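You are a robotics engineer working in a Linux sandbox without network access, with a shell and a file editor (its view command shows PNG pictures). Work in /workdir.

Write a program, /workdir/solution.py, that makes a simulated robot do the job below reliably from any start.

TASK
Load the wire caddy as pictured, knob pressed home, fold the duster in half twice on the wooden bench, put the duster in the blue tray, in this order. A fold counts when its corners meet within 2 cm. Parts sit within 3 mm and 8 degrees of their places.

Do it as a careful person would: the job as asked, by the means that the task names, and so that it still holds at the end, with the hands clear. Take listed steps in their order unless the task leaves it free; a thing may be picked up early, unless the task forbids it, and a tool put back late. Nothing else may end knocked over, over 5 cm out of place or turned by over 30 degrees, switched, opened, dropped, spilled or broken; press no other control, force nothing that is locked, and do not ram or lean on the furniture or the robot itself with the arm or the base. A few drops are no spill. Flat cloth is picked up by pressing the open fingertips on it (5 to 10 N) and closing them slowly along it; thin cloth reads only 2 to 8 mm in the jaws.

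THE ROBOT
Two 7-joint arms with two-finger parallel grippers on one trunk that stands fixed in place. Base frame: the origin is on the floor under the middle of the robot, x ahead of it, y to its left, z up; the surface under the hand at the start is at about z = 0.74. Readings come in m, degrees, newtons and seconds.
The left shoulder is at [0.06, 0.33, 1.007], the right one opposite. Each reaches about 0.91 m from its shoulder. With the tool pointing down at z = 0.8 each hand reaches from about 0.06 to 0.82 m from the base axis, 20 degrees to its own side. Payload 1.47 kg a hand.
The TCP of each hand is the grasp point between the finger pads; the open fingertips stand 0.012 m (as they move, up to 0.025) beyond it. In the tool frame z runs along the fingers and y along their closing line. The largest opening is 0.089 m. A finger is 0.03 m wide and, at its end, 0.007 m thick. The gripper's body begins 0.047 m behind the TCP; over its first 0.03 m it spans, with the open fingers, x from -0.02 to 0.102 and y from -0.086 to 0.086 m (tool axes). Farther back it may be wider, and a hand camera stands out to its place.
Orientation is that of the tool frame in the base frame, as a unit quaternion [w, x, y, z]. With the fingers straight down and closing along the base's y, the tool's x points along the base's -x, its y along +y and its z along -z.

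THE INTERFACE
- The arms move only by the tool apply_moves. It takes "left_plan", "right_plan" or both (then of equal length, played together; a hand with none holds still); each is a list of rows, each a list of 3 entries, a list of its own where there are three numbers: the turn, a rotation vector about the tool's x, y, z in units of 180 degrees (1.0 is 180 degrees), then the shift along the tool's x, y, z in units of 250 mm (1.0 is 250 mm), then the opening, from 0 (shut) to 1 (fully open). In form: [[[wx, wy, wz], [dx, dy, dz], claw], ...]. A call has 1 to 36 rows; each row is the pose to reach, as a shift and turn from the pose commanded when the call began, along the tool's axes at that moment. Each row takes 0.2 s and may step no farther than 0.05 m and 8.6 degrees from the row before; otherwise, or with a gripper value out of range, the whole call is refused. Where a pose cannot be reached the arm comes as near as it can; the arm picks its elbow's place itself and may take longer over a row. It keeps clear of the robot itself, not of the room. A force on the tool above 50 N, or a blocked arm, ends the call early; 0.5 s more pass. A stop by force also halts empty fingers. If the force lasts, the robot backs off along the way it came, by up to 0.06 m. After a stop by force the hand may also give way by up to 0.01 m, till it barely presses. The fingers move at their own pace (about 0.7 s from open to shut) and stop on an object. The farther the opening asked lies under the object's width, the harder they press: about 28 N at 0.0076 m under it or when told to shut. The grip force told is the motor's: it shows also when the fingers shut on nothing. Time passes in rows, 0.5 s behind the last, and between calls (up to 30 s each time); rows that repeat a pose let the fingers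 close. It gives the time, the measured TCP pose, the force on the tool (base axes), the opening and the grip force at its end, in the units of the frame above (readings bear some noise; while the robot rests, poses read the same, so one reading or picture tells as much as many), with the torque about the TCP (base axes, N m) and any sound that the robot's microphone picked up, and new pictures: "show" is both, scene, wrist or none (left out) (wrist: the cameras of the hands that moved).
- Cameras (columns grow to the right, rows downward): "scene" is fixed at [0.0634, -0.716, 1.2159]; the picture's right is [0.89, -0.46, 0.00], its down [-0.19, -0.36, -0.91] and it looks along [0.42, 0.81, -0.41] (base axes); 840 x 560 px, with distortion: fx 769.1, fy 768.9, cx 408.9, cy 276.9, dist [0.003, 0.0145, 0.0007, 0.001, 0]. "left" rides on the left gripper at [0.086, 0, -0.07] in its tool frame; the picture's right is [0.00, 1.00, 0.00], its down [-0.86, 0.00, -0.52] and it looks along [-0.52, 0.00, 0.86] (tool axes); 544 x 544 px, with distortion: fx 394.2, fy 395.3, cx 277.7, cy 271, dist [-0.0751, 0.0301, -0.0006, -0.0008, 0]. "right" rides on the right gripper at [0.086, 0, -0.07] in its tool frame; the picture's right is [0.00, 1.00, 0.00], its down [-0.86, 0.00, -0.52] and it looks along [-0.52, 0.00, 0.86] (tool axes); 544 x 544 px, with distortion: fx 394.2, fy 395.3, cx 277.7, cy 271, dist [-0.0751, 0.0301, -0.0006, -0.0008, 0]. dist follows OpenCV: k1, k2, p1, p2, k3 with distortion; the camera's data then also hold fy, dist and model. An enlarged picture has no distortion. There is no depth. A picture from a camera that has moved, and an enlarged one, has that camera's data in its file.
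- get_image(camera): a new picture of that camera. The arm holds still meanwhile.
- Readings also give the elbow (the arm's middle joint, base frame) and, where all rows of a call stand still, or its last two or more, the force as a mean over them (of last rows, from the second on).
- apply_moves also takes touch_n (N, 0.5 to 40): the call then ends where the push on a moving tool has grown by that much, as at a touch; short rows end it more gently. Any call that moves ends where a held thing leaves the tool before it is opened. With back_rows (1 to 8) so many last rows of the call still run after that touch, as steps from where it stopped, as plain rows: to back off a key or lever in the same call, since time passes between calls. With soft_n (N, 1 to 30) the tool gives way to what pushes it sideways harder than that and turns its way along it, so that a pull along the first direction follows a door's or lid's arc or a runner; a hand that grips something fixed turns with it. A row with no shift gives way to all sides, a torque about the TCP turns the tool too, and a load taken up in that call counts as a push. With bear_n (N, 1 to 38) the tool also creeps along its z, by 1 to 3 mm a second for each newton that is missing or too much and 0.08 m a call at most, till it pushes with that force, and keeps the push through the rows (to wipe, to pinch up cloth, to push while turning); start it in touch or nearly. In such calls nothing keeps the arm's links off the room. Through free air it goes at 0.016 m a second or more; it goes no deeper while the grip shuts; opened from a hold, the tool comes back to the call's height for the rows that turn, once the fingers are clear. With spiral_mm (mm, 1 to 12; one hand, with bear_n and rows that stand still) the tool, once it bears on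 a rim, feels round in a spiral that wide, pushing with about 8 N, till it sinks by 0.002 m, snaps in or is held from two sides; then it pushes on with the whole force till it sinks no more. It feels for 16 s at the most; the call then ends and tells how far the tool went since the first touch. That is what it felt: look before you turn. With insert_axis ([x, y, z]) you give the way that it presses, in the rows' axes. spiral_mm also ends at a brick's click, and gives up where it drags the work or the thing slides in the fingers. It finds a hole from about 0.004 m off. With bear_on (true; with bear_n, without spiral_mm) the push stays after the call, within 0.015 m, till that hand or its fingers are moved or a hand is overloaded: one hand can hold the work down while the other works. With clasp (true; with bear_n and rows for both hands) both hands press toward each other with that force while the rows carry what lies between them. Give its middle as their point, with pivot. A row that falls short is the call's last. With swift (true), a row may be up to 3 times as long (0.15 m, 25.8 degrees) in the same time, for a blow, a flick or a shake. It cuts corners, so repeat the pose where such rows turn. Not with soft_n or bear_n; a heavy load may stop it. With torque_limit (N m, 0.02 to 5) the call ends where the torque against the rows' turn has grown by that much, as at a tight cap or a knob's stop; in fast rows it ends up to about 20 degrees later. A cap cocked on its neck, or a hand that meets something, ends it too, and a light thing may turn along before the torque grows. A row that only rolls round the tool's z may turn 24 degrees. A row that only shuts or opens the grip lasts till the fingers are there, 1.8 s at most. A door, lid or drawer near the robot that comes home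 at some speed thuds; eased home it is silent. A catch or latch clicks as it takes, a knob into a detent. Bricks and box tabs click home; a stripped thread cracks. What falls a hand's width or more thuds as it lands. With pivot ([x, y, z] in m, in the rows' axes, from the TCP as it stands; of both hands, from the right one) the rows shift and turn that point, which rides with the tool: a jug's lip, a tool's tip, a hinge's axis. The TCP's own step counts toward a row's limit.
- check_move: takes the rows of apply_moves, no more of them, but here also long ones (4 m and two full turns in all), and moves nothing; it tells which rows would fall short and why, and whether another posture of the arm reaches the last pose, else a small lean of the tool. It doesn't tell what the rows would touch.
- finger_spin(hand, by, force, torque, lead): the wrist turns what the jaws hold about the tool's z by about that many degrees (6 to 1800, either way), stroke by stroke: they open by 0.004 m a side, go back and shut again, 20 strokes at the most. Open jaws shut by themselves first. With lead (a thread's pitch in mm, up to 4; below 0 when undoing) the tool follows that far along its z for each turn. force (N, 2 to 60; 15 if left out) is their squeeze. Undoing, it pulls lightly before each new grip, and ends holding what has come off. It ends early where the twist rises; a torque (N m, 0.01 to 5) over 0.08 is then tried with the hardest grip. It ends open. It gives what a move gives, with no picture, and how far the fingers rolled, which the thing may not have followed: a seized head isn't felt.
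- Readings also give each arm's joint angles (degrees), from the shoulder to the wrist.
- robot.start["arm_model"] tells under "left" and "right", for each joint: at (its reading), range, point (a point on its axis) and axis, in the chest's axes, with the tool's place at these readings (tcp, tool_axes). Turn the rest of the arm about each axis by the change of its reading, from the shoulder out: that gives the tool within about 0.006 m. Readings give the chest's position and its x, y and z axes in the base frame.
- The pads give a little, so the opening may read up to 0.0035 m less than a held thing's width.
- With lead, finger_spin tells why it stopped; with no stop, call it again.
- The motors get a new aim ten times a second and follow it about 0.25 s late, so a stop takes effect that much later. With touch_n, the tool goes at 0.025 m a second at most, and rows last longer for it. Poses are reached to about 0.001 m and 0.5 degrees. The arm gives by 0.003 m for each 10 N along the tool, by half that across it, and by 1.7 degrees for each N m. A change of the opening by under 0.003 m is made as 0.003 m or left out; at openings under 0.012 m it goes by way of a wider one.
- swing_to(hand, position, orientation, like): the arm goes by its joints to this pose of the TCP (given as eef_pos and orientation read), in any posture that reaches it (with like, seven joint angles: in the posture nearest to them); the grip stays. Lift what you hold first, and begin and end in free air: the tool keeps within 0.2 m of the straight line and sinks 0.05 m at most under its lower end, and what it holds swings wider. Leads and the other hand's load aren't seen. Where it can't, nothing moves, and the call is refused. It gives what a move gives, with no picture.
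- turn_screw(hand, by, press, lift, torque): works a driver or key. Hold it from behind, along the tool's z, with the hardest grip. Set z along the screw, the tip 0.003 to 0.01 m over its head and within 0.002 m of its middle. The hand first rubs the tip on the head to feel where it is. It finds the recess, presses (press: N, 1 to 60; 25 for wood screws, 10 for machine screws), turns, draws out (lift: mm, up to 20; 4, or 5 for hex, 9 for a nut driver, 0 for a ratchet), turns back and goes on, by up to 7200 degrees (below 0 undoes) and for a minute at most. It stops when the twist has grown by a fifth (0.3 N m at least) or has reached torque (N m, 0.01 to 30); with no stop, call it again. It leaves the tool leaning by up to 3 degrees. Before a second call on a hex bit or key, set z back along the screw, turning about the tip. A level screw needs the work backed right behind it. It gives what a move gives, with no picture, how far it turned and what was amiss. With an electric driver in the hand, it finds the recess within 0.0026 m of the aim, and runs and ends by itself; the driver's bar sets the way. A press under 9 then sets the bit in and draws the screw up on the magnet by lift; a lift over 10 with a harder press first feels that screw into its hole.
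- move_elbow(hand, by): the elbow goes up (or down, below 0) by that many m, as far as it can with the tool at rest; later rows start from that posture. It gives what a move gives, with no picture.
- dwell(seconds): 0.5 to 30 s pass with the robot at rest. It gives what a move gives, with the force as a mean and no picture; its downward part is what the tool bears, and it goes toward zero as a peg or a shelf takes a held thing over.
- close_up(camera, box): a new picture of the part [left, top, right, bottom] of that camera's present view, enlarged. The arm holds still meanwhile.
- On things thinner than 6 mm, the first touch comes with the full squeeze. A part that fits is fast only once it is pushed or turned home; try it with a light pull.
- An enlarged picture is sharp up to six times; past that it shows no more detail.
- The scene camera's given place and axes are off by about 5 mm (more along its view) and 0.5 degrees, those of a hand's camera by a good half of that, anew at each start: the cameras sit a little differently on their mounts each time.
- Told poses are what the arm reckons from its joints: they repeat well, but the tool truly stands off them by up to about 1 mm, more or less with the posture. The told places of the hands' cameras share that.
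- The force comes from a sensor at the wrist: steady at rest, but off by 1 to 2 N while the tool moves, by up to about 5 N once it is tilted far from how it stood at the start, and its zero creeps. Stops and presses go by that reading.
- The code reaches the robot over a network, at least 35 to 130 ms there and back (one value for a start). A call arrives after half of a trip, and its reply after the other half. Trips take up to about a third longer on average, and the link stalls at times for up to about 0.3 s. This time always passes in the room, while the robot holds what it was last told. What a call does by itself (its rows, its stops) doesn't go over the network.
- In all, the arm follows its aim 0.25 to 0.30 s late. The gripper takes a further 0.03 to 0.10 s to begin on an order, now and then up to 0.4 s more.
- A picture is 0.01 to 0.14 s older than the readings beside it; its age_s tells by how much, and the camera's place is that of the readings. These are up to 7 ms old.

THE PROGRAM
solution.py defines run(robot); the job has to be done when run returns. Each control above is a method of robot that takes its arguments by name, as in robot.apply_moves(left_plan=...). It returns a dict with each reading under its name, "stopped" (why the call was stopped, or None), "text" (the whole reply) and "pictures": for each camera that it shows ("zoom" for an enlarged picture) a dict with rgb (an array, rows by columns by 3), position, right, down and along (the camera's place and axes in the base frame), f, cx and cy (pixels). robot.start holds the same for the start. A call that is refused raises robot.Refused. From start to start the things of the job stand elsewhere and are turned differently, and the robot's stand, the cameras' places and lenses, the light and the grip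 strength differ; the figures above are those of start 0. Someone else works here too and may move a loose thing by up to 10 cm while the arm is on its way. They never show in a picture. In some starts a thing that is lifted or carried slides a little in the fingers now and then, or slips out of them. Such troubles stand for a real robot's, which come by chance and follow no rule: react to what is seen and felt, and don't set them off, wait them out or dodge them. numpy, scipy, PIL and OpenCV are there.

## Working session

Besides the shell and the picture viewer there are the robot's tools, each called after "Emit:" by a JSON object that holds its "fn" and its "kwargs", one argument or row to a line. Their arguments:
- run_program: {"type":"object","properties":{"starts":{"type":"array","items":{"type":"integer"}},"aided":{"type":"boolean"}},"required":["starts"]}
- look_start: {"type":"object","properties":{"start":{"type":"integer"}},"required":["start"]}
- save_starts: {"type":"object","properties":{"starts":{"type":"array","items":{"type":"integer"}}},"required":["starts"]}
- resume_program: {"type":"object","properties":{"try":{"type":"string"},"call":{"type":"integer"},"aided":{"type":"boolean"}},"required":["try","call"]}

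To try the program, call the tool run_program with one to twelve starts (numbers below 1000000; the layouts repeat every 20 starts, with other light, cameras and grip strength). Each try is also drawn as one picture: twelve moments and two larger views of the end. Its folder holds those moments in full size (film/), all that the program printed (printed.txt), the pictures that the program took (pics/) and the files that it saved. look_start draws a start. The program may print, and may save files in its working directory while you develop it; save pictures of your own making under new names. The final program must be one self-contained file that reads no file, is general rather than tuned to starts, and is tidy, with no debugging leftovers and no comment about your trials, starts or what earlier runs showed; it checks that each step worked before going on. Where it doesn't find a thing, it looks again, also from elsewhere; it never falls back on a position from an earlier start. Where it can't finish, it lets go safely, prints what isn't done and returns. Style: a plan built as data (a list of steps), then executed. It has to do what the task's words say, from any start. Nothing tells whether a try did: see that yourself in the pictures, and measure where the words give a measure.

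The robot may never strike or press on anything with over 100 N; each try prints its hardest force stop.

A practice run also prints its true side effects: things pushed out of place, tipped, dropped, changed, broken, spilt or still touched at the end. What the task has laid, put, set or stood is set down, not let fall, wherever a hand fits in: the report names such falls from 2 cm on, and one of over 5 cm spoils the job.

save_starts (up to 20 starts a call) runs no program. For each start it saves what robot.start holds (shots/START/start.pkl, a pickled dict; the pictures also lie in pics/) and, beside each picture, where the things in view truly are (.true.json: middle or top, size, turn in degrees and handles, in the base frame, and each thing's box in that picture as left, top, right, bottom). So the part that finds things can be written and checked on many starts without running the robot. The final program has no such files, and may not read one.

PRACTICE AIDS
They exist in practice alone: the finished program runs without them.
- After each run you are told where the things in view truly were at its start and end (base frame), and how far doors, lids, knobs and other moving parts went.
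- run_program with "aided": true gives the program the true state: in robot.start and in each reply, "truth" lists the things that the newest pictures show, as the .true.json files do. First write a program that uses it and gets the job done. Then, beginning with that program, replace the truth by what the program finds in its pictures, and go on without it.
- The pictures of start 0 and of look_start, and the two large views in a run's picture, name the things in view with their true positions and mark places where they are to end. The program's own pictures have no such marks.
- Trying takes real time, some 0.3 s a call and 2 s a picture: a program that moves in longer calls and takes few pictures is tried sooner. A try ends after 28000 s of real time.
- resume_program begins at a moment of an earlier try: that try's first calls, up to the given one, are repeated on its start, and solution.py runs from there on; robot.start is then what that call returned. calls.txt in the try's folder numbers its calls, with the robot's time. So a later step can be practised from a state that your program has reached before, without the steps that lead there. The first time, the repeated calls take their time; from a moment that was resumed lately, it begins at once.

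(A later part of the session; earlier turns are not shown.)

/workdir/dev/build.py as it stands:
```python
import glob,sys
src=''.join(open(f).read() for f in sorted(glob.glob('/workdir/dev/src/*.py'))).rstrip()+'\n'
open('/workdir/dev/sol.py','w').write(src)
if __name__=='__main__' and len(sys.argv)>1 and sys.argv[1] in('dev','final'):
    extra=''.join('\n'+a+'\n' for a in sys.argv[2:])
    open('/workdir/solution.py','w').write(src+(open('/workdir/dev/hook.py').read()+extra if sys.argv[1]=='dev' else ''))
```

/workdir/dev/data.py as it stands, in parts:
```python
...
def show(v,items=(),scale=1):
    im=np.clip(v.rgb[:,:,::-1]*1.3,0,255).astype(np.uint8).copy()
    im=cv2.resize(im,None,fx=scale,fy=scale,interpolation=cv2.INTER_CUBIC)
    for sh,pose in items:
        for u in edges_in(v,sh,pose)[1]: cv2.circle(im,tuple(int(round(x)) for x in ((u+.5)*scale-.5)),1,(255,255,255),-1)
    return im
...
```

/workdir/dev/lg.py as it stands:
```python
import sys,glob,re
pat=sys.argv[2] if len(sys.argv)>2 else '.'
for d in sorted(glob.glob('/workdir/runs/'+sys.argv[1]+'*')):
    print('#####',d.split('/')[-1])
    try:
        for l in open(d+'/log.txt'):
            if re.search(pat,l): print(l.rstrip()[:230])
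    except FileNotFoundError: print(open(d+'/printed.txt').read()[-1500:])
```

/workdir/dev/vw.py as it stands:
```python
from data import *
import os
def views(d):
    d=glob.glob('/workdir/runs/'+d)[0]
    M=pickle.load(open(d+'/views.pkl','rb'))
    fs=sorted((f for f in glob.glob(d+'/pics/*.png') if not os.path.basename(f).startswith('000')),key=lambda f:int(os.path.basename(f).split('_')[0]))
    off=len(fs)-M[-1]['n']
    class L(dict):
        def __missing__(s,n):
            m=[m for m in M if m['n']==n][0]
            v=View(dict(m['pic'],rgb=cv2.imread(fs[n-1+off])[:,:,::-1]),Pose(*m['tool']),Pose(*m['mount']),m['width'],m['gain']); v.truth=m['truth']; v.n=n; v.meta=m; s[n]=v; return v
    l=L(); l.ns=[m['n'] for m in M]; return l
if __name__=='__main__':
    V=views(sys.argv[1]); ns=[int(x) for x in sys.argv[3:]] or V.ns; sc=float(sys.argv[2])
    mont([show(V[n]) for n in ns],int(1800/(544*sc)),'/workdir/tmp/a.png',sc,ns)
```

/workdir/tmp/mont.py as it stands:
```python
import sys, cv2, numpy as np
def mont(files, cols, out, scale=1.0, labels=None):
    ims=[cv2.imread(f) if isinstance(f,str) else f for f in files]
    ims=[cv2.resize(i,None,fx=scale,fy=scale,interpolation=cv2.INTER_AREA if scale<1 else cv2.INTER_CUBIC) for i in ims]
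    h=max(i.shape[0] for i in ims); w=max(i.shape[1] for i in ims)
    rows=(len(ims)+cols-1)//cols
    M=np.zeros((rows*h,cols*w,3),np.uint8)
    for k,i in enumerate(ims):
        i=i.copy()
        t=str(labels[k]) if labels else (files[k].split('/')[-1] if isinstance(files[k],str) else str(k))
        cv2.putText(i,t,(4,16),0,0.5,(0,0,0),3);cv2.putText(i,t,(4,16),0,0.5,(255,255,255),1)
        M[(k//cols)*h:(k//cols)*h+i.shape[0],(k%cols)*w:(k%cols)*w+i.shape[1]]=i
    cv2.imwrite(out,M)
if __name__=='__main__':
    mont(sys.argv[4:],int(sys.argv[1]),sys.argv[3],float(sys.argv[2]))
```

Emit:
{"fn": "run_program", "kwargs": {
  "starts": [40,41,43,44,45,46,47,50],
  "aided": true
}}

```text
start 40: the program ran to its end; ended at 303 s after 164 calls; force stops 0; side effects: none; picture: runs/014_start40/film.png
truly, at the start (base frame, m): wire reel middle [0.408, 0.529, 0.763], turned -90.0 degrees; wire reel middle [0.424, 0.344, 0.763], turned -171.0 degrees; wire reel middle [0.281, 0.517, 0.76], turned -162.0 degrees; wire reel middle [0.398, 0.469, 0.763], turned -7.0 degrees; wire reel middle [0.321, 0.338, 0.763], turned 103.0 degrees; wire reel middle [0.328, 0.445, 0.763], turned -90.0 degrees; top bar middle [0.469, 0.467, 0.758], turned -90.0 degrees; knob middle [0.355, 0.397, 0.759], turned -98.0 degrees; duster middle [0.46, 0.151, 0.758], its own corners [[0.4, 0.165, 0.743], [0.442, 0.083, 0.743], [0.553, 0.069, 0.743], [0.481, 0.3, 0.746]], 44% lying open; wooden bench top [0.645, 0.165, 0.74], turned -90.0 degrees; blue tray top [0.39, -0.197, 0.744], turned -88.0 degrees; wire caddy board middle [0.44, 0.445, 0.748], turned -90.0 degrees; wire caddy middle [0.545, 0.445, 0.793], turned -90.0 degrees; wire caddy leaflet middle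 [0.726, 0.152, 0.873], turned -89.0 degrees; red plug middle [0.519, 0.626, 0.746], turned -1.0 degrees; red plug middle [0.561, 0.626, 0.746], turned -179.0 degrees
truly, at the end (base frame, m): wire reel middle [0.548, 0.509, 0.775], turned -90.0 degrees; wire reel middle [0.547, 0.442, 0.775], turned -171.0 degrees; wire reel middle [0.546, 0.377, 0.775], turned -90.0 degrees; wire reel middle [0.547, 0.509, 0.799], turned -8.0 degrees; wire reel middle [0.547, 0.443, 0.799], turned 103.0 degrees; wire reel middle [0.547, 0.377, 0.799], turned -90.0 degrees; top bar middle [0.548, 0.443, 0.818], turned -91.0 degrees; knob middle [0.548, 0.443, 0.834], turned -98.0 degrees; duster middle [0.46, 0.151, 0.758], its own corners [[0.4, 0.165, 0.743], [0.442, 0.083, 0.743], [0.553, 0.069, 0.743], [0.481, 0.3, 0.746]], 44% lying open; wooden bench top [0.645, 0.165, 0.74], turned -90.0 degrees; blue tray top [0.39, -0.197, 0.744], turned -88.0 degrees; wire caddy middle [0.548, 0.443, 0.793], turned -90.0 degrees; wire caddy board middle [0.442, 0.443, 0.748], turned -90.0 degrees; red plug middle [0.561, 0.626, 0.746], turned -179.0 degrees; red plug middle [0.519, 0.626, 0.746], turned -1.0 degrees; black plug middle [0.594, 0.626, 0.746], turned -1.0 degrees
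Stopped, because the knob is not home. Not done: knob pressed home; duster spread flat; duster folded once; duster folded twice; duster in the tray; duster seen folded in the tray, hands clear.

start 41: the program ran to its end; ended at 492 s after 257 calls; force stops 0; side effects: none; picture: runs/014_start41/film.png
truly, at the start (base frame, m): wire reel middle [0.408, 0.429, 0.763], turned -90.0 degrees; wire reel middle [0.449, 0.491, 0.759], turned -2.0 degrees; wire reel middle [0.279, 0.463, 0.759], turned -16.0 degrees; wire reel middle [0.408, 0.345, 0.763], turned -90.0 degrees; wire reel middle [0.373, 0.247, 0.763], turned 178.0 degrees; wire reel middle [0.299, 0.364, 0.763], turned 95.0 degrees; top bar middle [0.469, 0.367, 0.758], turned -90.0 degrees; knob middle [0.365, 0.489, 0.75], turned 2.0 degrees; duster middle [0.46, 0.051, 0.758], its own corners [[0.4, 0.065, 0.743], [0.442, -0.017, 0.743], [0.553, -0.031, 0.743], [0.481, 0.2, 0.746]], 44% lying open; wooden bench top [0.645, 0.065, 0.74], turned -90.0 degrees; wire caddy leaflet middle [0.707, 0.031, 0.873], turned -90.0 degrees; wire caddy board middle [0.44, 0.345, 0.748], turned -90.0 degrees; wire caddy middle [0.545, 0.345, 0.793], turned -90.0 degrees; red plug middle [0.519, 0.526, 0.746], turned -1.0 degrees; red plug middle [0.561, 0.526, 0.746], turned -179.0 degrees; black plug middle [0.594, 0.526, 0.746], turned -1.0 degrees
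truly, at the end (base frame, m): wire reel middle [0.545, 0.412, 0.775], turned -90.0 degrees; wire reel middle [0.545, 0.346, 0.775], turned 179.0 degrees; wire reel middle [0.546, 0.28, 0.775], turned 176.0 degrees; wire reel middle [0.545, 0.411, 0.799], turned -90.0 degrees; wire reel middle [0.546, 0.345, 0.799], turned 179.0 degrees; wire reel middle [0.546, 0.281, 0.799], turned 94.0 degrees; top bar middle [0.546, 0.346, 0.818], turned -90.0 degrees; knob middle [0.546, 0.346, 0.834], turned 29.0 degrees; duster middle [0.399, -0.292, 0.756], its own corners [[0.337, -0.347, 0.765], [0.338, -0.355, 0.747], [0.337, -0.359, 0.752], [0.336, -0.362, 0.761]], 26% lying open; wooden bench top [0.645, 0.065, 0.74], turned -90.0 degrees; blue tray top [0.399, -0.299, 0.744], turned -88.0 degrees; wire caddy board middle [0.44, 0.345, 0.748], turned -90.0 degrees; blue tray middle [0.399, -0.299, 0.752], turned -88.0 degrees; red plug middle [0.519, 0.526, 0.746], turned -1.0 degrees; wire caddy middle [0.546, 0.346, 0.793], turned -90.0 degrees; red plug middle [0.561, 0.526, 0.746], turned -179.0 degrees
The caddy is loaded, and the duster lies folded in the tray.

start 43: the program ran to its end; ended at 382 s after 232 calls; force stops 0; side effects: none; picture: runs/014_start43/film.png
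truly, at the start (base frame, m): wire reel middle [0.463, 0.492, 0.763], turned 175.0 degrees; wire reel middle [0.508, 0.311, 0.763], turned -90.0 degrees; wire reel middle [0.379, 0.515, 0.759], turned 121.0 degrees; wire reel middle [0.508, 0.395, 0.763], turned -90.0 degrees; wire reel middle [0.432, 0.283, 0.763], turned -178.0 degrees; wire reel middle [0.381, 0.372, 0.76], turned 90.0 degrees; top bar middle [0.569, 0.417, 0.758], turned -90.0 degrees; knob middle [0.381, 0.433, 0.75], turned -89.0 degrees; duster middle [0.56, 0.101, 0.758], its own corners [[0.5, 0.115, 0.743], [0.542, 0.033, 0.743], [0.653, 0.019, 0.743], [0.581, 0.25, 0.746]], 44% lying open; wooden bench top [0.745, 0.115, 0.74], turned -90.0 degrees; blue tray top [0.481, -0.267, 0.744], turned -93.0 degrees; wire caddy board middle [0.54, 0.395, 0.748], turned -90.0 degrees; red plug middle [0.619, 0.576, 0.746], turned -1.0 degrees; wire caddy middle [0.645, 0.395, 0.793], turned -90.0 degrees; red plug middle [0.661, 0.576, 0.746], turned -179.0 degrees; wire caddy leaflet middle [0.825, 0.08, 0.873], turned -87.0 degrees
truly, at the end (base frame, m): wire reel middle [0.647, 0.462, 0.775], turned 175.0 degrees; wire reel middle [0.647, 0.396, 0.775], turned -91.0 degrees; wire reel middle [0.646, 0.33, 0.775], turned -177.0 degrees; wire reel middle [0.647, 0.462, 0.799], turned -90.0 degrees; wire reel middle [0.647, 0.395, 0.799], turned -178.0 degrees; wire reel middle [0.646, 0.33, 0.799], turned 172.0 degrees; top bar middle [0.647, 0.395, 0.818], turned -90.0 degrees; knob middle [0.647, 0.395, 0.834], turned 60.0 degrees; duster middle [0.56, 0.101, 0.758], its own corners [[0.5, 0.115, 0.743], [0.542, 0.033, 0.743], [0.653, 0.019, 0.743], [0.581, 0.25, 0.746]], 44% lying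 open; wooden bench top [0.745, 0.115, 0.74], turned -90.0 degrees; blue tray top [0.481, -0.267, 0.744], turned -93.0 degrees; wire caddy middle [0.647, 0.395, 0.793], turned -90.0 degrees; wire caddy board middle [0.542, 0.395, 0.748], turned -90.0 degrees; red plug middle [0.661, 0.576, 0.746], turned -179.0 degrees; red lead middle [0.64, 0.658, 0.743]; black lead middle [0.715, 0.658, 0.743]
Stopped, because the knob is not home. Not done: knob pressed home; duster spread flat; duster folded once; duster folded twice; duster in the tray; duster seen folded in the tray, hands clear.

start 44: the program ran to its end; ended at 345 s after 193 calls; force stops 0; side effects: none; picture: runs/014_start44/film.png
truly, at the start (base frame, m): wire reel middle [0.436, 0.418, 0.763], turned -5.0 degrees; wire reel middle [0.477, 0.221, 0.763], turned -101.0 degrees; wire reel middle [0.347, 0.419, 0.763], turned 162.0 degrees; wire reel middle [0.458, 0.345, 0.763], turned -90.0 degrees; wire reel middle [0.354, 0.275, 0.763], turned 32.0 degrees; wire reel middle [0.378, 0.345, 0.763], turned -90.0 degrees; top bar middle [0.528, 0.438, 0.758], turned 96.0 degrees; knob middle [0.37, 0.19, 0.75], turned -174.0 degrees; duster middle [0.51, 0.051, 0.758], its own corners [[0.45, 0.065, 0.743], [0.492, -0.017, 0.743], [0.603, -0.031, 0.743], [0.531, 0.2, 0.746]], 44% lying open; wooden bench top [0.695, 0.065, 0.74], turned -90.0 degrees; red plug middle [0.569, 0.526, 0.746], turned -1.0 degrees; wire caddy board middle [0.49, 0.345, 0.748], turned -90.0 degrees; red plug middle [0.611, 0.526, 0.746], turned -179.0 degrees; wire caddy middle [0.595, 0.345, 0.793], turned -90.0 degrees; red lead middle [0.59, 0.608, 0.743]; black plug middle [0.644, 0.526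, 0.746], turned -1.0 degrees
truly, at the end (base frame, m): wire reel middle [0.595, 0.412, 0.775], turned -5.0 degrees; wire reel middle [0.595, 0.345, 0.775], turned -101.0 degrees; wire reel middle [0.595, 0.411, 0.799], turned -90.0 degrees; wire reel middle [0.595, 0.345, 0.799], turned 32.0 degrees; wire reel middle [0.595, 0.28, 0.799], turned -90.0 degrees; top bar middle [0.595, 0.346, 0.818], turned 90.0 degrees; knob middle [0.595, 0.346, 0.834], turned -63.0 degrees; duster middle [0.503, 0.02, 0.758], its own corners [[0.454, 0.066, 0.743], [0.479, -0.033, 0.743], [0.539, -0.119, 0.743], [0.591, 0.135, 0.757]], 42% lying open; wooden bench top [0.695, 0.065, 0.74], turned -90.0 degrees; blue tray top [0.435, -0.298, 0.744], turned -89.0 degrees; wire caddy leaflet middle [0.771, 0.066, 0.873], turned -89.0 degrees; wire caddy middle [0.595, 0.346, 0.793], turned -90.0 degrees; blue tray middle [0.435, -0.298, 0.752], turned -89.0 degrees; wire caddy board middle [0.49, 0.345, 0.748], turned -90.0 degrees; green plug middle [0.799, -0.395, 0.746], turned -180.0 degrees; red plug middle [0.569, 0.526, 0.746], turned -1.0 degrees
Stopped, because the duster is no longer where it was. Not done: duster spread flat; duster folded once; duster folded twice; duster in the tray; duster seen folded in the tray, hands clear.

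start 45: the program ran to its end; ended at 360 s after 203 calls; force stops 0; side effects: none; picture: runs/014_start45/film.png
truly, at the start (base frame, m): wire reel middle [0.489, 0.395, 0.763], turned -171.0 degrees; wire reel middle [0.508, 0.211, 0.763], turned -90.0 degrees; wire reel middle [0.404, 0.44, 0.76], turned -73.0 degrees; wire reel middle [0.498, 0.294, 0.763], turned 123.0 degrees; wire reel middle [0.415, 0.181, 0.763], turned -24.0 degrees; wire reel middle [0.409, 0.292, 0.763], turned -76.0 degrees; top bar middle [0.569, 0.317, 0.758], turned -90.0 degrees; knob middle [0.534, 0.151, 0.748], turned -110.0 degrees; duster middle [0.56, 0.001, 0.758], its own corners [[0.5, 0.015, 0.743], [0.542, -0.067, 0.743], [0.654, -0.081, 0.743], [0.581, 0.15, 0.746]], 44% lying open; wooden bench top [0.745, 0.015, 0.74], turned -90.0 degrees; blue tray top [0.494, -0.341, 0.744], turned -97.0 degrees; wire caddy board middle [0.54, 0.295, 0.748], turned -90.0 degrees; wire caddy middle [0.645, 0.295, 0.793], turned -90.0 degrees; red plug middle [0.619, 0.476, 0.746], turned -1.0 degrees; red plug middle [0.661, 0.476, 0.746], turned -179.0 degrees; black plug middle [0.694, 0.476, 0.746], turned -1.0 degrees
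truly, at the end (base frame, m): wire reel middle [0.646, 0.23, 0.775], turned 107.0 degrees; wire reel middle [0.645, 0.361, 0.799], turned 123.0 degrees; wire reel middle [0.646, 0.23, 0.799], turned -76.0 degrees; top bar middle [0.645, 0.295, 0.818], turned -90.0 degrees; knob middle [0.645, 0.296, 0.834], turned -134.0 degrees; duster middle [0.554, -0.029, 0.758], its own corners [[0.503, 0.016, 0.743], [0.53, -0.082, 0.743], [0.589, -0.166, 0.743], [0.641, 0.086, 0.759]], 42% lying open; wooden bench top [0.745, 0.015, 0.74], turned -90.0 degrees; wire caddy leaflet middle [0.821, 0.002, 0.873], turned -91.0 degrees; blue tray middle [0.494, -0.341, 0.752], turned -97.0 degrees; wire caddy middle [0.645, 0.296, 0.793], turned -90.0 degrees; wire caddy board middle [0.54, 0.295, 0.748], turned -90.0 degrees; green plug middle [0.849, -0.445, 0.746], turned -180.0 degrees; red plug middle [0.619, 0.476, 0.746], turned -1.0 degrees; red plug middle [0.661, 0.476, 0.746], turned -179.0 degrees; black plug middle [0.694, 0.476, 0.746], turned -1.0 degrees; orange t-shirt middle [1.028, 0.215, 0.772], its own corners (two of the hem, then the upper outer ends) [[0.949, 0.21, 0.741], [1.021, 0.218, 0.741], [1.077, 0.116, 0.741], [0.973, 0.292, 0.741]], the middle of its top edge [1.112, 0.192, 0.745], 21% lying open
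Stopped, because the duster is no longer where it was. Not done: duster spread flat; duster folded once; duster folded twice; duster in the tray; duster seen folded in the tray, hands clear.

start 46: the program ran to its end; ended at 483 s after 267 calls; force stops 0; side effects: none; picture: runs/014_start46/film.png
truly, at the start (base frame, m): wire reel middle [0.408, 0.529, 0.763], turned -90.0 degrees; wire reel middle [0.432, 0.345, 0.763], turned -145.0 degrees; wire reel middle [0.342, 0.588, 0.76], turned -42.0 degrees; wire reel middle [0.408, 0.445, 0.763], turned -90.0 degrees; wire reel middle [0.299, 0.357, 0.763], turned 57.0 degrees; wire reel middle [0.317, 0.469, 0.763], turned -100.0 degrees; top bar middle [0.469, 0.467, 0.758], turned -90.0 degrees; knob middle [0.522, 0.316, 0.759], turned 46.0 degrees; duster middle [0.46, 0.151, 0.758], its own corners [[0.4, 0.165, 0.743], [0.442, 0.083, 0.743], [0.553, 0.069, 0.743], [0.481, 0.3, 0.746]], 44% lying open; wooden bench top [0.645, 0.165, 0.74], turned -90.0 degrees; blue tray top [0.383, -0.193, 0.744], turned -92.0 degrees; wire caddy board middle [0.44, 0.445, 0.748], turned -90.0 degrees; wire caddy middle [0.545, 0.445, 0.793], turned -90.0 degrees; red plug middle [0.519, 0.626, 0.746], turned -1.0 degrees; red plug middle [0.561, 0.626, 0.746], turned -179.0 degrees; black plug middle [0.594, 0.626, 0.746], turned -1.0 degrees
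truly, at the end (base frame, m): wire reel middle [0.545, 0.511, 0.775], turned -83.0 degrees; wire reel middle [0.545, 0.446, 0.775], turned -145.0 degrees; wire reel middle [0.545, 0.38, 0.775], turned -39.0 degrees; wire reel middle [0.546, 0.512, 0.799], turned -90.0 degrees; wire reel middle [0.546, 0.446, 0.799], turned 57.0 degrees; wire reel middle [0.545, 0.38, 0.799], turned -100.0 degrees; top bar middle [0.546, 0.446, 0.818], turned -90.0 degrees; knob middle [0.546, 0.446, 0.834], turned -164.0 degrees; duster middle [0.388, -0.152, 0.756], its own corners [[0.321, -0.2, 0.767], [0.321, -0.209, 0.747], [0.32, -0.213, 0.753], [0.32, -0.216, 0.763]], 27% lying open; wooden bench top [0.645, 0.165, 0.74], turned -90.0 degrees; blue tray top [0.389, -0.155, 0.744], turned -94.0 degrees; wire caddy board middle [0.44, 0.445, 0.748], turned -90.0 degrees; wire caddy middle [0.546, 0.446, 0.793], turned -90.0 degrees; red plug middle [0.561, 0.626, 0.746], turned -179.0 degrees; black plug middle [0.594, 0.626, 0.746], turned -1.0 degrees; red lead middle [0.54, 0.708, 0.743]
The caddy is loaded, and the duster lies folded in the tray.

start 47: the program ran to its end; ended at 445 s after 237 calls; force stops 0; side effects: none; picture: runs/014_start47/film.png
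truly, at the start (base frame, m): wire reel middle [0.558, 0.529, 0.763], turned -90.0 degrees; wire reel middle [0.646, 0.299, 0.759], turned 176.0 degrees; wire reel middle [0.429, 0.582, 0.759], turned -40.0 degrees; wire reel middle [0.558, 0.445, 0.763], turned -90.0 degrees; wire reel middle [0.468, 0.299, 0.759], turned 143.0 degrees; wire reel middle [0.449, 0.454, 0.763], turned 35.0 degrees; top bar middle [0.619, 0.467, 0.758], turned -90.0 degrees; knob middle [0.529, 0.287, 0.75], turned 170.0 degrees; duster middle [0.61, 0.151, 0.758], its own corners [[0.55, 0.165, 0.743], [0.592, 0.083, 0.743], [0.704, 0.068, 0.743], [0.627, 0.282, 0.762]], 44% lying open; wooden bench top [0.795, 0.165, 0.74], turned -90.0 degrees; blue tray top [0.544, -0.212, 0.744], turned -94.0 degrees; wire caddy board middle [0.59, 0.445, 0.748], turned -90.0 degrees; blue tray middle [0.544, -0.212, 0.752], turned -94.0 degrees; wire caddy middle [0.695, 0.445, 0.793], turned -90.0 degrees; red plug middle [0.669, 0.626, 0.746], turned -1.0 degrees; red plug middle [0.711, 0.626, 0.746], turned -179.0 degrees
truly, at the end (base frame, m): wire reel middle [0.696, 0.512, 0.775], turned -90.0 degrees; wire reel middle [0.696, 0.446, 0.775], turned -170.0 degrees; wire reel middle [0.696, 0.38, 0.775], turned -98.0 degrees; wire reel middle [0.695, 0.513, 0.799], turned -90.0 degrees; wire reel middle [0.696, 0.446, 0.799], turned 141.0 degrees; wire reel middle [0.695, 0.381, 0.799], turned 35.0 degrees; top bar middle [0.695, 0.446, 0.818], turned -90.0 degrees; knob middle [0.695, 0.446, 0.834], turned 27.0 degrees; duster middle [0.567, 0.11, 0.743], its own corners [[0.436, 0.245, 0.743], [0.437, -0.024, 0.744], [0.7, -0.02, 0.746], [0.701, 0.238, 0.75]], 99% lying open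; wooden bench top [0.795, 0.165, 0.74], turned -90.0 degrees; blue tray top [0.544, -0.212, 0.744], turned -94.0 degrees; wire caddy leaflet middle [0.859, 0.175, 0.873], turned -92.0 degrees; blue tray middle [0.544, -0.212, 0.752], turned -94.0 degrees; wire caddy board middle [0.59, 0.445, 0.748], turned -90.0 degrees; wire caddy middle [0.695, 0.446, 0.793], turned -90.0 degrees; green plug middle [0.899, -0.295, 0.746], turned -180.0 degrees
Stopped, because the left hand does not reach the duster. Not done: duster folded once; duster folded twice; duster in the tray; duster seen folded in the tray, hands clear.

start 50: the program ran to its end; ended at 437 s after 236 calls; force stops 0; side effects: none; picture: runs/014_start50/film.png
truly, at the start (base frame, m): wire reel middle [0.359, 0.479, 0.763], turned 134.0 degrees; wire reel middle [0.41, 0.25, 0.76], turned -88.0 degrees; wire reel middle [0.279, 0.477, 0.759], turned 161.0 degrees; wire reel middle [0.408, 0.395, 0.763], turned -90.0 degrees; wire reel middle [0.341, 0.263, 0.763], turned -77.0 degrees; wire reel middle [0.293, 0.404, 0.763], turned -11.0 degrees; top bar middle [0.469, 0.417, 0.758], turned -90.0 degrees; knob middle [0.407, 0.343, 0.759], turned -69.0 degrees; duster middle [0.457, 0.132, 0.758], its own corners [[0.397, 0.146, 0.743], [0.443, 0.068, 0.743], [0.548, 0.046, 0.746], [0.481, 0.271, 0.769]], 46% lying open; wooden bench top [0.645, 0.115, 0.74], turned -90.0 degrees; blue tray top [0.382, -0.254, 0.744], turned -88.0 degrees; wire caddy board middle [0.44, 0.395, 0.748], turned -90.0 degrees; wire caddy leaflet middle [0.714, 0.115, 0.873], turned -91.0 degrees; wire caddy middle [0.545, 0.395, 0.793], turned -90.0 degrees; red plug middle [0.519, 0.576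, 0.746], turned -1.0 degrees; red plug middle [0.561, 0.576, 0.746], turned -179.0 degrees
truly, at the end (base frame, m): wire reel middle [0.546, 0.461, 0.775], turned 134.0 degrees; wire reel middle [0.546, 0.395, 0.775], turned -119.0 degrees; wire reel middle [0.546, 0.329, 0.775], turned 31.0 degrees; wire reel middle [0.546, 0.461, 0.799], turned -88.0 degrees; wire reel middle [0.546, 0.395, 0.799], turned -77.0 degrees; wire reel middle [0.546, 0.33, 0.799], turned -11.0 degrees; top bar middle [0.545, 0.395, 0.818], turned -90.0 degrees; knob middle [0.546, 0.395, 0.834], turned -69.0 degrees; duster middle [0.382, -0.246, 0.756], its own corners [[0.316, -0.289, 0.764], [0.326, -0.315, 0.747], [0.321, -0.314, 0.752], [0.319, -0.315, 0.763]], 28% lying open; wooden bench top [0.645, 0.115, 0.74], turned -90.0 degrees; blue tray top [0.382, -0.254, 0.744], turned -88.0 degrees; wire caddy board middle [0.44, 0.395, 0.748], turned -90.0 degrees; wire caddy middle [0.546, 0.395, 0.793], turned -90.0 degrees; red plug middle [0.519, 0.576, 0.746], turned -1.0 degrees; blue tray middle [0.382, -0.254, 0.752], turned -88.0 degrees; red plug middle [0.561, 0.576, 0.746], turned -179.0 degrees
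The caddy is loaded, and the duster lies folded in the tray.
```

```bash
cd /workdir/dev; python3 lg.py 014 '!!|END|seen_at knob|set_down|snap|heard' | cut -c1-200
```

```text
##### 014_start40
 274.6 seen_at knob -> (545.8 444.2 837.2 h90.0 l0.3,0.9)
 279.3    mv l <546.4 445.6 866.6 y-90 l0.0,-0.5> F[-10.8, -2.9, 27.9] w0.0 {'touch_n': 34}  heard:snap
 281.4 seen_at knob -> (546.7 443.8 835.2 h90.0 l-0.1,0.5)
 281.4 !! press_knob SETBACK the knob is not home
 284.4 !! FAILED Setback('the knob is not home')
 291.2 seen_at knob -> (546.8 443.9 835.2 h90.0 l-0.2,0.5)
 291.2 !! press_knob SETBACK the knob is not home
 294.2 !! FAILED Setback('the knob is not home')
 300.5 seen_at knob -> (547.1 444.1 835.5 h90.1 l-0.0,0.5)
 300.5 !! press_knob SETBACK the knob is not home
 303.4 !! FAILED Setback('the knob is not home')
 303.4 === END real 872
##### 014_start41
  64.2 set_down black reel -> None
 119.7 set_down blue reel -> None
 250.5 !! take SETBACK the fingers met something beside the knob
 254.2 !! FAILED Setback('the fingers met something beside the knob')
 281.5 set_down knob -> None
 302.9 seen_at knob -> (544.5 346.1 834.9 h90.1 l0.6,0.1)
 307.6    mv l <546.4 344.7 866.1 y-90 l0.2,-0.6> F[-11.0, -1.5, 29.5] w0.0 {'touch_n': 34}  heard:snap
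 309.7 seen_at knob -> (545.2 346.4 835.2 h90.1 l0.1,0.1)
 309.7 !! press_knob SETBACK the knob is not home
 312.6 !! FAILED Setback('the knob is not home')
 320.0 seen_at knob -> (545.3 346.0 834.2 h90.1 l0.3,0.3)
 492.3 === END real 1277
##### 014_start43
 113.6 !! load SETBACK the yellow reel does not sit on its post
 116.5 !! FAILED Setback('the yellow reel does not sit on its post')
 146.8 !! load SETBACK the yellow reel does not sit on its post
 149.6 !! FAILED Setback('the yellow reel does not sit on its post')
 229.0 set_down orange reel -> None
 308.4 set_down knob -> None
 333.5 set_down knob -> None
 354.5 seen_at knob -> (646.3 394.8 836.1 h89.9 l0.8,0.2)
 359.0    mv l <647.5 394.7 867.4 y-90 l-0.0,-0.5> F[-11.2, -1.0, 27.1] w0.0 {'touch_n': 34}  heard:snap
 361.0 seen_at knob -> (647.2 394.9 834.9 h90.0 l0.7,0.2)
 361.0 !! press_knob SETBACK the knob is not home
 363.9 !! FAILED Setback('the knob is not home')
 370.4 seen_at knob -> (647.4 395.0 834.9 h90.0 l0.6,0.3)
 370.4 !! press_knob SETBACK the knob is not home
 373.2 !! FAILED Setback('the knob is not home')
 379.5 seen_at knob -> (647.6 395.2 835.0 h90.0 l0.6,0.3)
 379.5 !! press_knob SETBACK the knob is not home
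 382.3 !! FAILED Setback('the knob is not home')
 382.3 === END real 829
##### 014_start44
 202.2 set_down knob -> None
 223.3 seen_at knob -> (593.9 346.0 834.8 h89.9 l0.6,0.2)
 227.8    mv l <597.0 345.9 865.9 y-90 l0.2,-0.6> F[-10.2, 1.5, 29.5] w0.0 {'touch_n': 34}  heard:snap
 229.8 seen_at knob -> (595.0 346.0 833.6 h89.9 l0.4,0.3)
 278.3 !! come_down SETBACK the duster is no longer where it was
 278.3 !! FAILED Setback('the duster is no longer where it was')
 292.2 !! come_down SETBACK the duster is no longer where it was
 292.2 !! FAILED Setback('the duster is no longer where it was')
 306.6 !! come_down SETBACK the duster is no longer where it was
 306.6 !! FAILED Setback('the duster is no longer where it was')
 319.3 !! come_down SETBACK the duster is no longer where it was
 319.3 !! FAILED Setback('the duster is no longer where it was')
 332.1 !! come_down SETBACK the duster is no longer where it was
 332.1 !! FAILED Setback('the duster is no longer where it was')
 345.1 !! come_down SETBACK the duster is no longer where it was
 345.1 !! FAILED Setback('the duster is no longer where it was')
 345.1 === END real 737
##### 014_start45
  88.9 set_down blue reel -> None
 210.3 !! take SETBACK the knob is no longer where it was
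 213.8 !! FAILED Setback('the knob is no longer where it was')
 246.9 seen_at knob -> (644.6 295.9 835.7 h90.3 l0.5,0.1)
 251.3    mv l <646.8 295.8 866.5 y-90 l0.2,-0.6> F[-9.1, 1.5, 23.8] w0.0 {'touch_n': 34}  heard:snap
 253.7 seen_at knob -> (645.4 296.1 834.7 h90.3 l0.4,0.2)
 295.8 !! come_down SETBACK the duster is no longer where it was
 295.8 !! FAILED Setback('the duster is no longer where it was')
 308.4 !! come_down SETBACK the duster is no longer where it was
 308.4 !! FAILED Setback('the duster is no longer where it was')
 321.0 !! come_down SETBACK the duster is no longer where it was
 321.0 !! FAILED Setback('the duster is no longer where it was')
 334.0 !! come_down SETBACK the duster is no longer where it was
 334.0 !! FAILED Setback('the duster is no longer where it was')
 346.9 !! come_down SETBACK the duster is no longer where it was
 346.9 !! FAILED Setback('the duster is no longer where it was')
 360.3 !! come_down SETBACK the duster is no longer where it was
 360.3 !! FAILED Setback('the duster is no longer where it was')
 360.3 === END real 780
##### 014_start46
  20.7 !! take SETBACK the fingers met something beside the red reel
  24.0 !! FAILED Setback('the fingers met something beside the red reel')
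 111.1 set_down blue reel -> None
 270.0 seen_at knob -> (544.5 447.0 835.8 h90.1 l0.8,0.1)
 274.3    mv l <546.3 445.7 866.6 y-90 l-0.0,-0.3> F[-10.3, -3.5, 28.9] w0.0 {'touch_n': 34}  heard:snap
 276.2 seen_at knob -> (545.2 447.2 835.3 h90.1 l0.4,0.1)
 276.2 !! press_knob SETBACK the knob is not home
 278.9 !! FAILED Setback('the knob is not home')
 285.1 seen_at knob -> (545.3 447.0 835.1 h90.1 l0.6,0.0)
 285.1 !! press_knob SETBACK the knob is not home
 288.0 !! FAILED Setback('the knob is not home')
 294.5 seen_at knob -> (545.2 446.6 834.7 h90.1 l0.5,0.2)
 450.4 !! check_tray SETBACK the duster has not stayed folded
 450.4 !! FAILED Undone('the duster has not stayed folded')
 482.7 === END real 1327
##### 014_start47
 213.8 set_down knob -> None
 235.6 seen_at knob -> (695.2 446.0 835.7 h90.1 l0.7,0.2)
 240.2    mv l <696.4 445.8 866.6 y-90 l0.0,-0.3> F[-8.6, -0.7, 23.4] w0.0 {'touch_n': 34}  heard:snap
 242.3 seen_at knob -> (695.3 446.0 834.9 h90.1 l0.5,0.1)
 384.0 !! come_down SETBACK the left hand does not reach the duster
 384.0 !! FAILED Setback('the left hand does not reach the duster')
 392.4 !! come_down SETBACK the left hand does not reach the duster
 392.4 !! FAILED Setback('the left hand does not reach the duster')
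 399.9 !! come_down SETBACK the left hand does not reach the duster
 399.9 !! FAILED Setback('the left hand does not reach the duster')
 408.8 !! come_down SETBACK the left hand does not reach the duster
 408.8 !! FAILED Setback('the left hand does not reach the duster')
 418.0 !! come_down SETBACK the left hand does not reach the duster
 418.0 !! FAILED Setback('the left hand does not reach the duster')
 423.8 !! come_down SETBACK the left hand does not reach the duster
 423.8 !! FAILED Setback('the left hand does not reach the duster')
 429.8 !! come_down SETBACK the left hand does not reach the duster
 429.8 !! FAILED Setback('the left hand does not reach the duster')
 437.6 !! come_down SETBACK the left hand does not reach the duster
 437.6 !! FAILED Setback('the left hand does not reach the duster')
 444.6 !! come_down SETBACK the left hand does not reach the duster
 444.6 !! FAILED Setback('the left hand does not reach the duster')
 444.6 === END real 1077
##### 014_start50
  92.2 set_down blue reel -> None
 130.1 !! measure_hold SETBACK the yellow reel slipped out of the fingers
 133.2 !! FAILED Setback('the yellow reel slipped out of the fingers')
 215.6 !! put_on SETBACK the left hand was stopped on its way (stopped in row 3 (left hand): the held thing left the tool; the commanded pose is now the measured one)
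 218.3 !! FAILED Setback('the left hand was stopped on its way (stopped in row 3 (left hand): the held thing left the tool; the commanded pose is now the measured one)')
 262.5 seen_at knob -> (545.3 395.5 836.2 h89.8 l0.3,0.0)
 267.2    mv l <546.9 395.0 866.8 y-90 l0.2,-0.5> F[-10.7, -1.1, 27.8] w0.0 {'touch_n': 34}  heard:snap
 269.4 seen_at knob -> (546.0 395.3 835.0 h89.8 l0.3,0.2)
 437.4 === END real 1182
```

```bash
cd /workdir/dev; for s in 41 46 50; do python3 lg.py 014_start$s | sed -n '/STEP duster folded once/,$p' | grep -E "TRUE|see |fg|is_block|edge_shift|STEP|!!" | uniq -f4 | cut -c1-165 | grep -v "is_block.*True" | head -34; done
```

```text
 399.4 === STEP duster folded once real 941
 399.4   V45 left TRUE [[287, 150, 751], [287, -117, 743], [551, -113, 743], [551, 145, 746]] 0.99 0.751
 399.4 see -> Cloth (415.3 17.3 0.0 h0.2 l0.0,0.0) size [272. 272.] sides [268. 268. 263. 270.] area 0.0716 cr 0.000
 404.9   V46 left TRUE [[287, 150, 751], [287, -117, 743], [551, -113, 743], [551, 145, 746]] 0.99 0.751
 415.9    fg l <528.2 114.9 767.2 y-90 l-0.1,3.3> F[1.7, -0.1, 6.2] w6.5 r <527.6 -82.0 767.2 y91 l0.1,3.6> F[0.7, -0.3, 6.8] w6.5 {'bear_n': 7}
 419.1   V48 left TRUE [[290, 150, 751], [291, -117, 743], [355, -112, 813], [357, 142, 812]] 0.52 0.821
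 419.1 edge_shift [0.2825, 0.1145, 0.0] -0.0035
 419.1   V49 right TRUE [[290, 150, 751], [291, -117, 743], [355, -112, 813], [357, 142, 812]] 0.52 0.821
 419.1 edge_shift [0.2825, -0.0835, 0.0] -0.0045
 424.2    fg l <315.4 114.4 779.7 y-90 l0.2,-21.8> F[0.2, -0.4, 0.2] w36.4 r <316.3 -83.5 780.3 y90 l-0.1,-22.3> F[-0.2, -0.4, 0.0] w35.9
 427.2 === STEP duster folded twice real 1045
 433.7   V50 left TRUE [[288, 150, 747], [291, -117, 743], [286, -116, 751], [285, 147, 752]] 0.51 0.759
 433.7 see 2 -> Cloth (351.0 17.1 0.0 h0.7 l0.0,0.0) size [139. 273.] sides [137. 137. 272. 268.] area 0.0368 cr 0.000
 437.9   V51 left TRUE [[288, 150, 747], [291, -117, 743], [286, -116, 751], [285, 147, 752]] 0.51 0.759
 444.0    fg l <343.3 127.4 768.5 y-179 l-18.3,-0.2> F[-1.1, 2.2, 8.8] w9.9 {'bear_n': 8}
 447.1   V52 left TRUE [[296, -37, 821], [291, -118, 743], [286, -116, 751], [288, -47, 827]] 0.27 0.838
 447.1 edge_shift [0.3447, -0.1179, 0.0] -0.00025
 451.3    fg l <344.7 -98.2 785.6 y-179 l22.1,0.6> F[0.1, -0.7, 0.0] w35.6
 453.7 === STEP duster in the tray real 1125
 455.6   V53 left TRUE [[291, -111, 761], [291, -118, 743], [286, -116, 749], [289, -124, 758]] 0.27 0.772
 455.6 see 3 -> Cloth (351.6 -54.2 0.0 h1.5 l0.0,0.0) size [136. 142.] sides [134. 135. 135. 141.] area 0.0185 cr 0.000
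 460.6   V54 right TRUE [[291, -111, 761], [291, -118, 743], [286, -116, 749], [289, -124, 758]] 0.27 0.772
 472.8    fg r <341.1 -103.4 768.7 y-178 l41.8,0.5> F[0.1, -0.4, 2.4] w12.7
 477.1   V56 right TRUE [[342, -242, 927], [358, -269, 888], [345, -271, 899], [337, -258, 929]] 0.14 0.929
 483.3    fg r <388.8 -339.2 783.8 y-178 l35.9,1.1> F[-0.4, -0.7, 0.2] w29.9
 485.2    fg r <388.9 -339.3 783.8 y-178 l35.9,1.1> F[0.0, -0.8, 0.6] w29.9
 487.4 === STEP duster seen folded in the tray, hands clear real 1268
 489.3   V57 right TRUE [[337, -347, 765], [338, -355, 747], [337, -359, 752], [336, -362, 761]] 0.26 0.774
 365.7 === STEP duster folded once real 874
 365.7   V49 left TRUE [[287, 256, 743], [285, -13, 743], [550, -10, 743], [552, 247, 749]] 0.99 0.749
 365.7 see -> Cloth (417.3 119.4 0.0 h-0.7 l0.0,0.0) size [272. 273.] sides [269. 268. 265. 272.] area 0.0720 cr 0.000
 370.8   V50 left TRUE [[287, 256, 743], [285, -13, 743], [550, -10, 743], [552, 247, 749]] 0.99 0.749
 381.4    fg l <531.2 219.0 767.5 y-91 l-0.3,3.7> F[2.0, 0.8, 6.8] w6.9 r <528.2 19.4 767.7 y89 l0.1,3.8> F[0.6, -0.8, 7.0] w4.3 {'bear_n': 7}
 384.4   V52 left TRUE [[290, 256, 743], [287, -13, 743], [357, -7, 810], [348, 245, 819]] 0.51 0.819
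 384.4 edge_shift [0.2858, 0.222, 0.0] 0.00025
 384.4   V53 right TRUE [[290, 256, 743], [287, -13, 743], [357, -8, 810], [348, 245, 818]] 0.51 0.819
 384.4 edge_shift [0.2829, 0.0222, 0.0] 0.00025
 389.2    fg l <316.5 221.9 780.8 y-91 l-0.2,-18.0> F[0.3, 0.0, -0.2] w35.6 r <312.1 22.7 780.1 y89 l-0.6,-22.2> F[-0.4, 0.4, 0.0] w36.4
 391.5 === STEP duster folded twice real 966
 398.5   V54 left TRUE [[293, 256, 743], [287, -13, 743], [282, -7, 752], [290, 254, 748]] 0.51 0.759
 398.5 see 2 -> Cloth (352.8 122.3 0.0 h-1.6 l0.0,0.0) size [138. 273.] sides [135. 137. 272. 269.] area 0.0365 cr 0.000
 401.7   V55 left TRUE [[293, 256, 743], [287, -13, 743], [282, -7, 752], [290, 254, 748]] 0.51 0.759
 407.5    fg l <349.4 233.8 768.9 y178 l-18.2,0.2> F[-0.5, 2.2, 7.1] w11.2 {'bear_n': 8}
 410.7   V56 left TRUE [[299, 67, 829], [287, -13, 743], [282, -7, 752], [285, 59, 823]] 0.26 0.834
 410.7 edge_shift [0.341, -0.0134, 0.0] 0
 414.6    fg l <342.0 7.1 785.6 y178 l21.9,-0.8> F[0.2, 0.0, -0.2] w36.4
 416.8 === STEP duster in the tray real 1037
 418.6   V57 left TRUE [[292, 1, 763], [287, -13, 743], [282, -7, 749], [284, -14, 762]] 0.26 0.774
 418.6 see 3 -> Cloth (350.8 52.9 0.0 h0.0 l0.0,0.0) size [136. 141.] sides [134. 135. 135. 139.] area 0.0183 cr 0.011
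 424.0   V58 right TRUE [[292, 1, 763], [287, -13, 743], [282, -7, 749], [284, -14, 762]] 0.26 0.774
 434.5    fg r <339.2 5.1 768.4 y180 l41.9,0.2> F[0.7, 0.3, 2.4] w11.6
 439.0   V60 right TRUE [[329, -138, 921], [340, -161, 882], [320, -154, 907], [321, -150, 925]] 0.14 0.925
 444.9    fg r <371.6 -231.8 783.8 y178 l35.9,-1.3> F[0.4, 0.4, 0.3] w30.0
 446.4    fg r <370.9 -231.4 783.5 y178 l35.9,-1.3> F[0.3, 0.2, 0.6] w29.5
 448.6 === STEP duster seen folded in the tray, hands clear real 1169
 450.4   V61 right TRUE [[319, -237, 767], [318, -247, 748], [315, -249, 754], [316, -252, 764]] 0.26 0.774
 450.4 is_block Cloth (384.4 -184.9 0.0 h-2.1 l0.0,0.0) size [132. 138.] sides [131. 131. 129. 137.] area 0.0174 cr 0.000 [0.138 0.141] -> False
 450.4 !! check_tray SETBACK the duster has not stayed folded
 450.4 !! FAILED Undone('the duster has not stayed folded')
 450.4 === STEP duster in the tray real 1174
 450.4   V62 right TRUE [[319, -237, 767], [318, -247, 748], [315, -249, 754], [316, -252, 764]] 0.26 0.774
 450.4 see 3 -> Cloth (384.3 -185.9 0.0 h-2.5 l0.0,0.0) size [133. 139.] sides [132. 132. 131. 138.] area 0.0177 cr 0.000
 344.7 === STEP duster folded once real 849
 344.7   V43 left TRUE [[287, 200, 743], [289, -68, 743], [553, -66, 744], [553, 194, 747]] 1 0.749
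 344.7 see -> Cloth (418.3 63.1 0.0 h-0.4 l0.0,0.0) size [272. 274.] sides [269. 269. 266. 272.] area 0.0725 cr 0.000
 350.6   V44 left TRUE [[287, 200, 743], [289, -68, 743], [553, -66, 744], [553, 194, 747]] 1 0.749
 361.6    fg l <532.3 162.0 767.8 y-90 l0.3,3.6> F[2.1, 1.1, 6.9] w4.5 r <531.1 -38.6 768.0 y90 l0.2,3.9> F[1.9, 0.7, 7.9] w6.4 {'bear_n': 7}
 364.7   V46 left TRUE [[290, 199, 743], [294, -69, 743], [351, -64, 809], [360, 191, 811]] 0.52 0.82
 364.7 edge_shift [0.2844, 0.1643, 0.0] -0.00325
 364.7   V47 right TRUE [[290, 199, 743], [294, -69, 743], [351, -64, 810], [360, 191, 811]] 0.52 0.82
 364.7 edge_shift [0.2855, -0.0374, 0.0] -0.00475
 370.8    fg l <317.3 163.4 779.6 y-91 l0.2,-22.2> F[0.5, 0.0, -0.5] w36.4 r <320.0 -37.9 780.3 y90 l-0.5,-22.3> F[0.2, 0.3, -0.3] w36.1
 373.2 === STEP duster folded twice real 957
 379.4   V48 left TRUE [[295, 200, 743], [294, -69, 743], [287, -64, 749], [293, 198, 749]] 0.51 0.757
 379.4 see 2 -> Cloth (355.9 65.0 0.0 h-1.5 l0.0,0.0) size [139. 273.] sides [137. 138. 272. 270.] area 0.0369 cr 0.000
 382.6   V49 left TRUE [[295, 200, 743], [294, -69, 743], [287, -64, 749], [293, 198, 749]] 0.51 0.757
 388.6    fg l <353.1 178.3 768.9 y179 l-18.4,0.1> F[0.4, 2.5, 6.7] w11.2 {'bear_n': 8}
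 391.6   V50 left TRUE [[287, -9, 811], [294, -69, 743], [287, -65, 748], [287, -9, 824]] 0.28 0.835
 391.6 edge_shift [0.3444, -0.0707, 0.0] -0.0005
 395.9    fg l <344.3 -50.5 785.2 y178 l21.9,-0.4> F[0.4, 0.4, -0.5] w36.1
 398.1 === STEP duster in the tray real 1027
 400.0   V51 left TRUE [[286, -42, 761], [294, -69, 743], [287, -65, 748], [287, -67, 758]] 0.28 0.788
 400.0 see 3 -> Cloth (352.0 1.3 0.0 h-0.3 l0.0,0.0) size [139. 145.] sides [136. 138. 135. 145.] area 0.0193 cr 0.009
 405.1   V52 right TRUE [[286, -42, 761], [294, -69, 743], [287, -65, 748], [287, -67, 758]] 0.28 0.788
 417.5    fg r <339.9 -49.8 769.3 y180 l42.5,-0.4> F[0.1, 0.4, 3.5] w12.3
 422.3   V54 right TRUE [[318, -195, 913], [343, -222, 887], [326, -224, 904], [318, -207, 927]] 0.12 0.927
 428.3    fg r <372.6 -294.7 783.4 y-178 l36.2,0.9> F[0.1, 0.1, 0.1] w29.7
 430.1    fg r <372.8 -294.9 783.6 y-178 l36.2,0.9> F[0.0, 0.2, 0.0] w30.5
 432.4 === STEP duster seen folded in the tray, hands clear real 1174
 434.2   V55 right TRUE [[316, -289, 764], [326, -315, 747], [321, -314, 752], [319, -315, 763]] 0.28 0.78
```

```bash
cd /workdir/dev; cat > t8.py <<'E'
from vw import *
L=[(s,n) for s,ns in ((41,(51,52,53)),(46,(55,56,57,61)),(50,(49,50,51,52,55))) for n in ns]
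mont([show(views('014_start%d'%s)[n]) for s,n in L],6,'/workdir/tmp/a.png',0.55,['%d %d'%l for l in L])
E
sed -i 's/v.rgb\[:,:,::-1\]\*1.3/v.rgb[:,:,::-1]*1.05/' data.py; python3 t8.py
```

```text
(no output)
```

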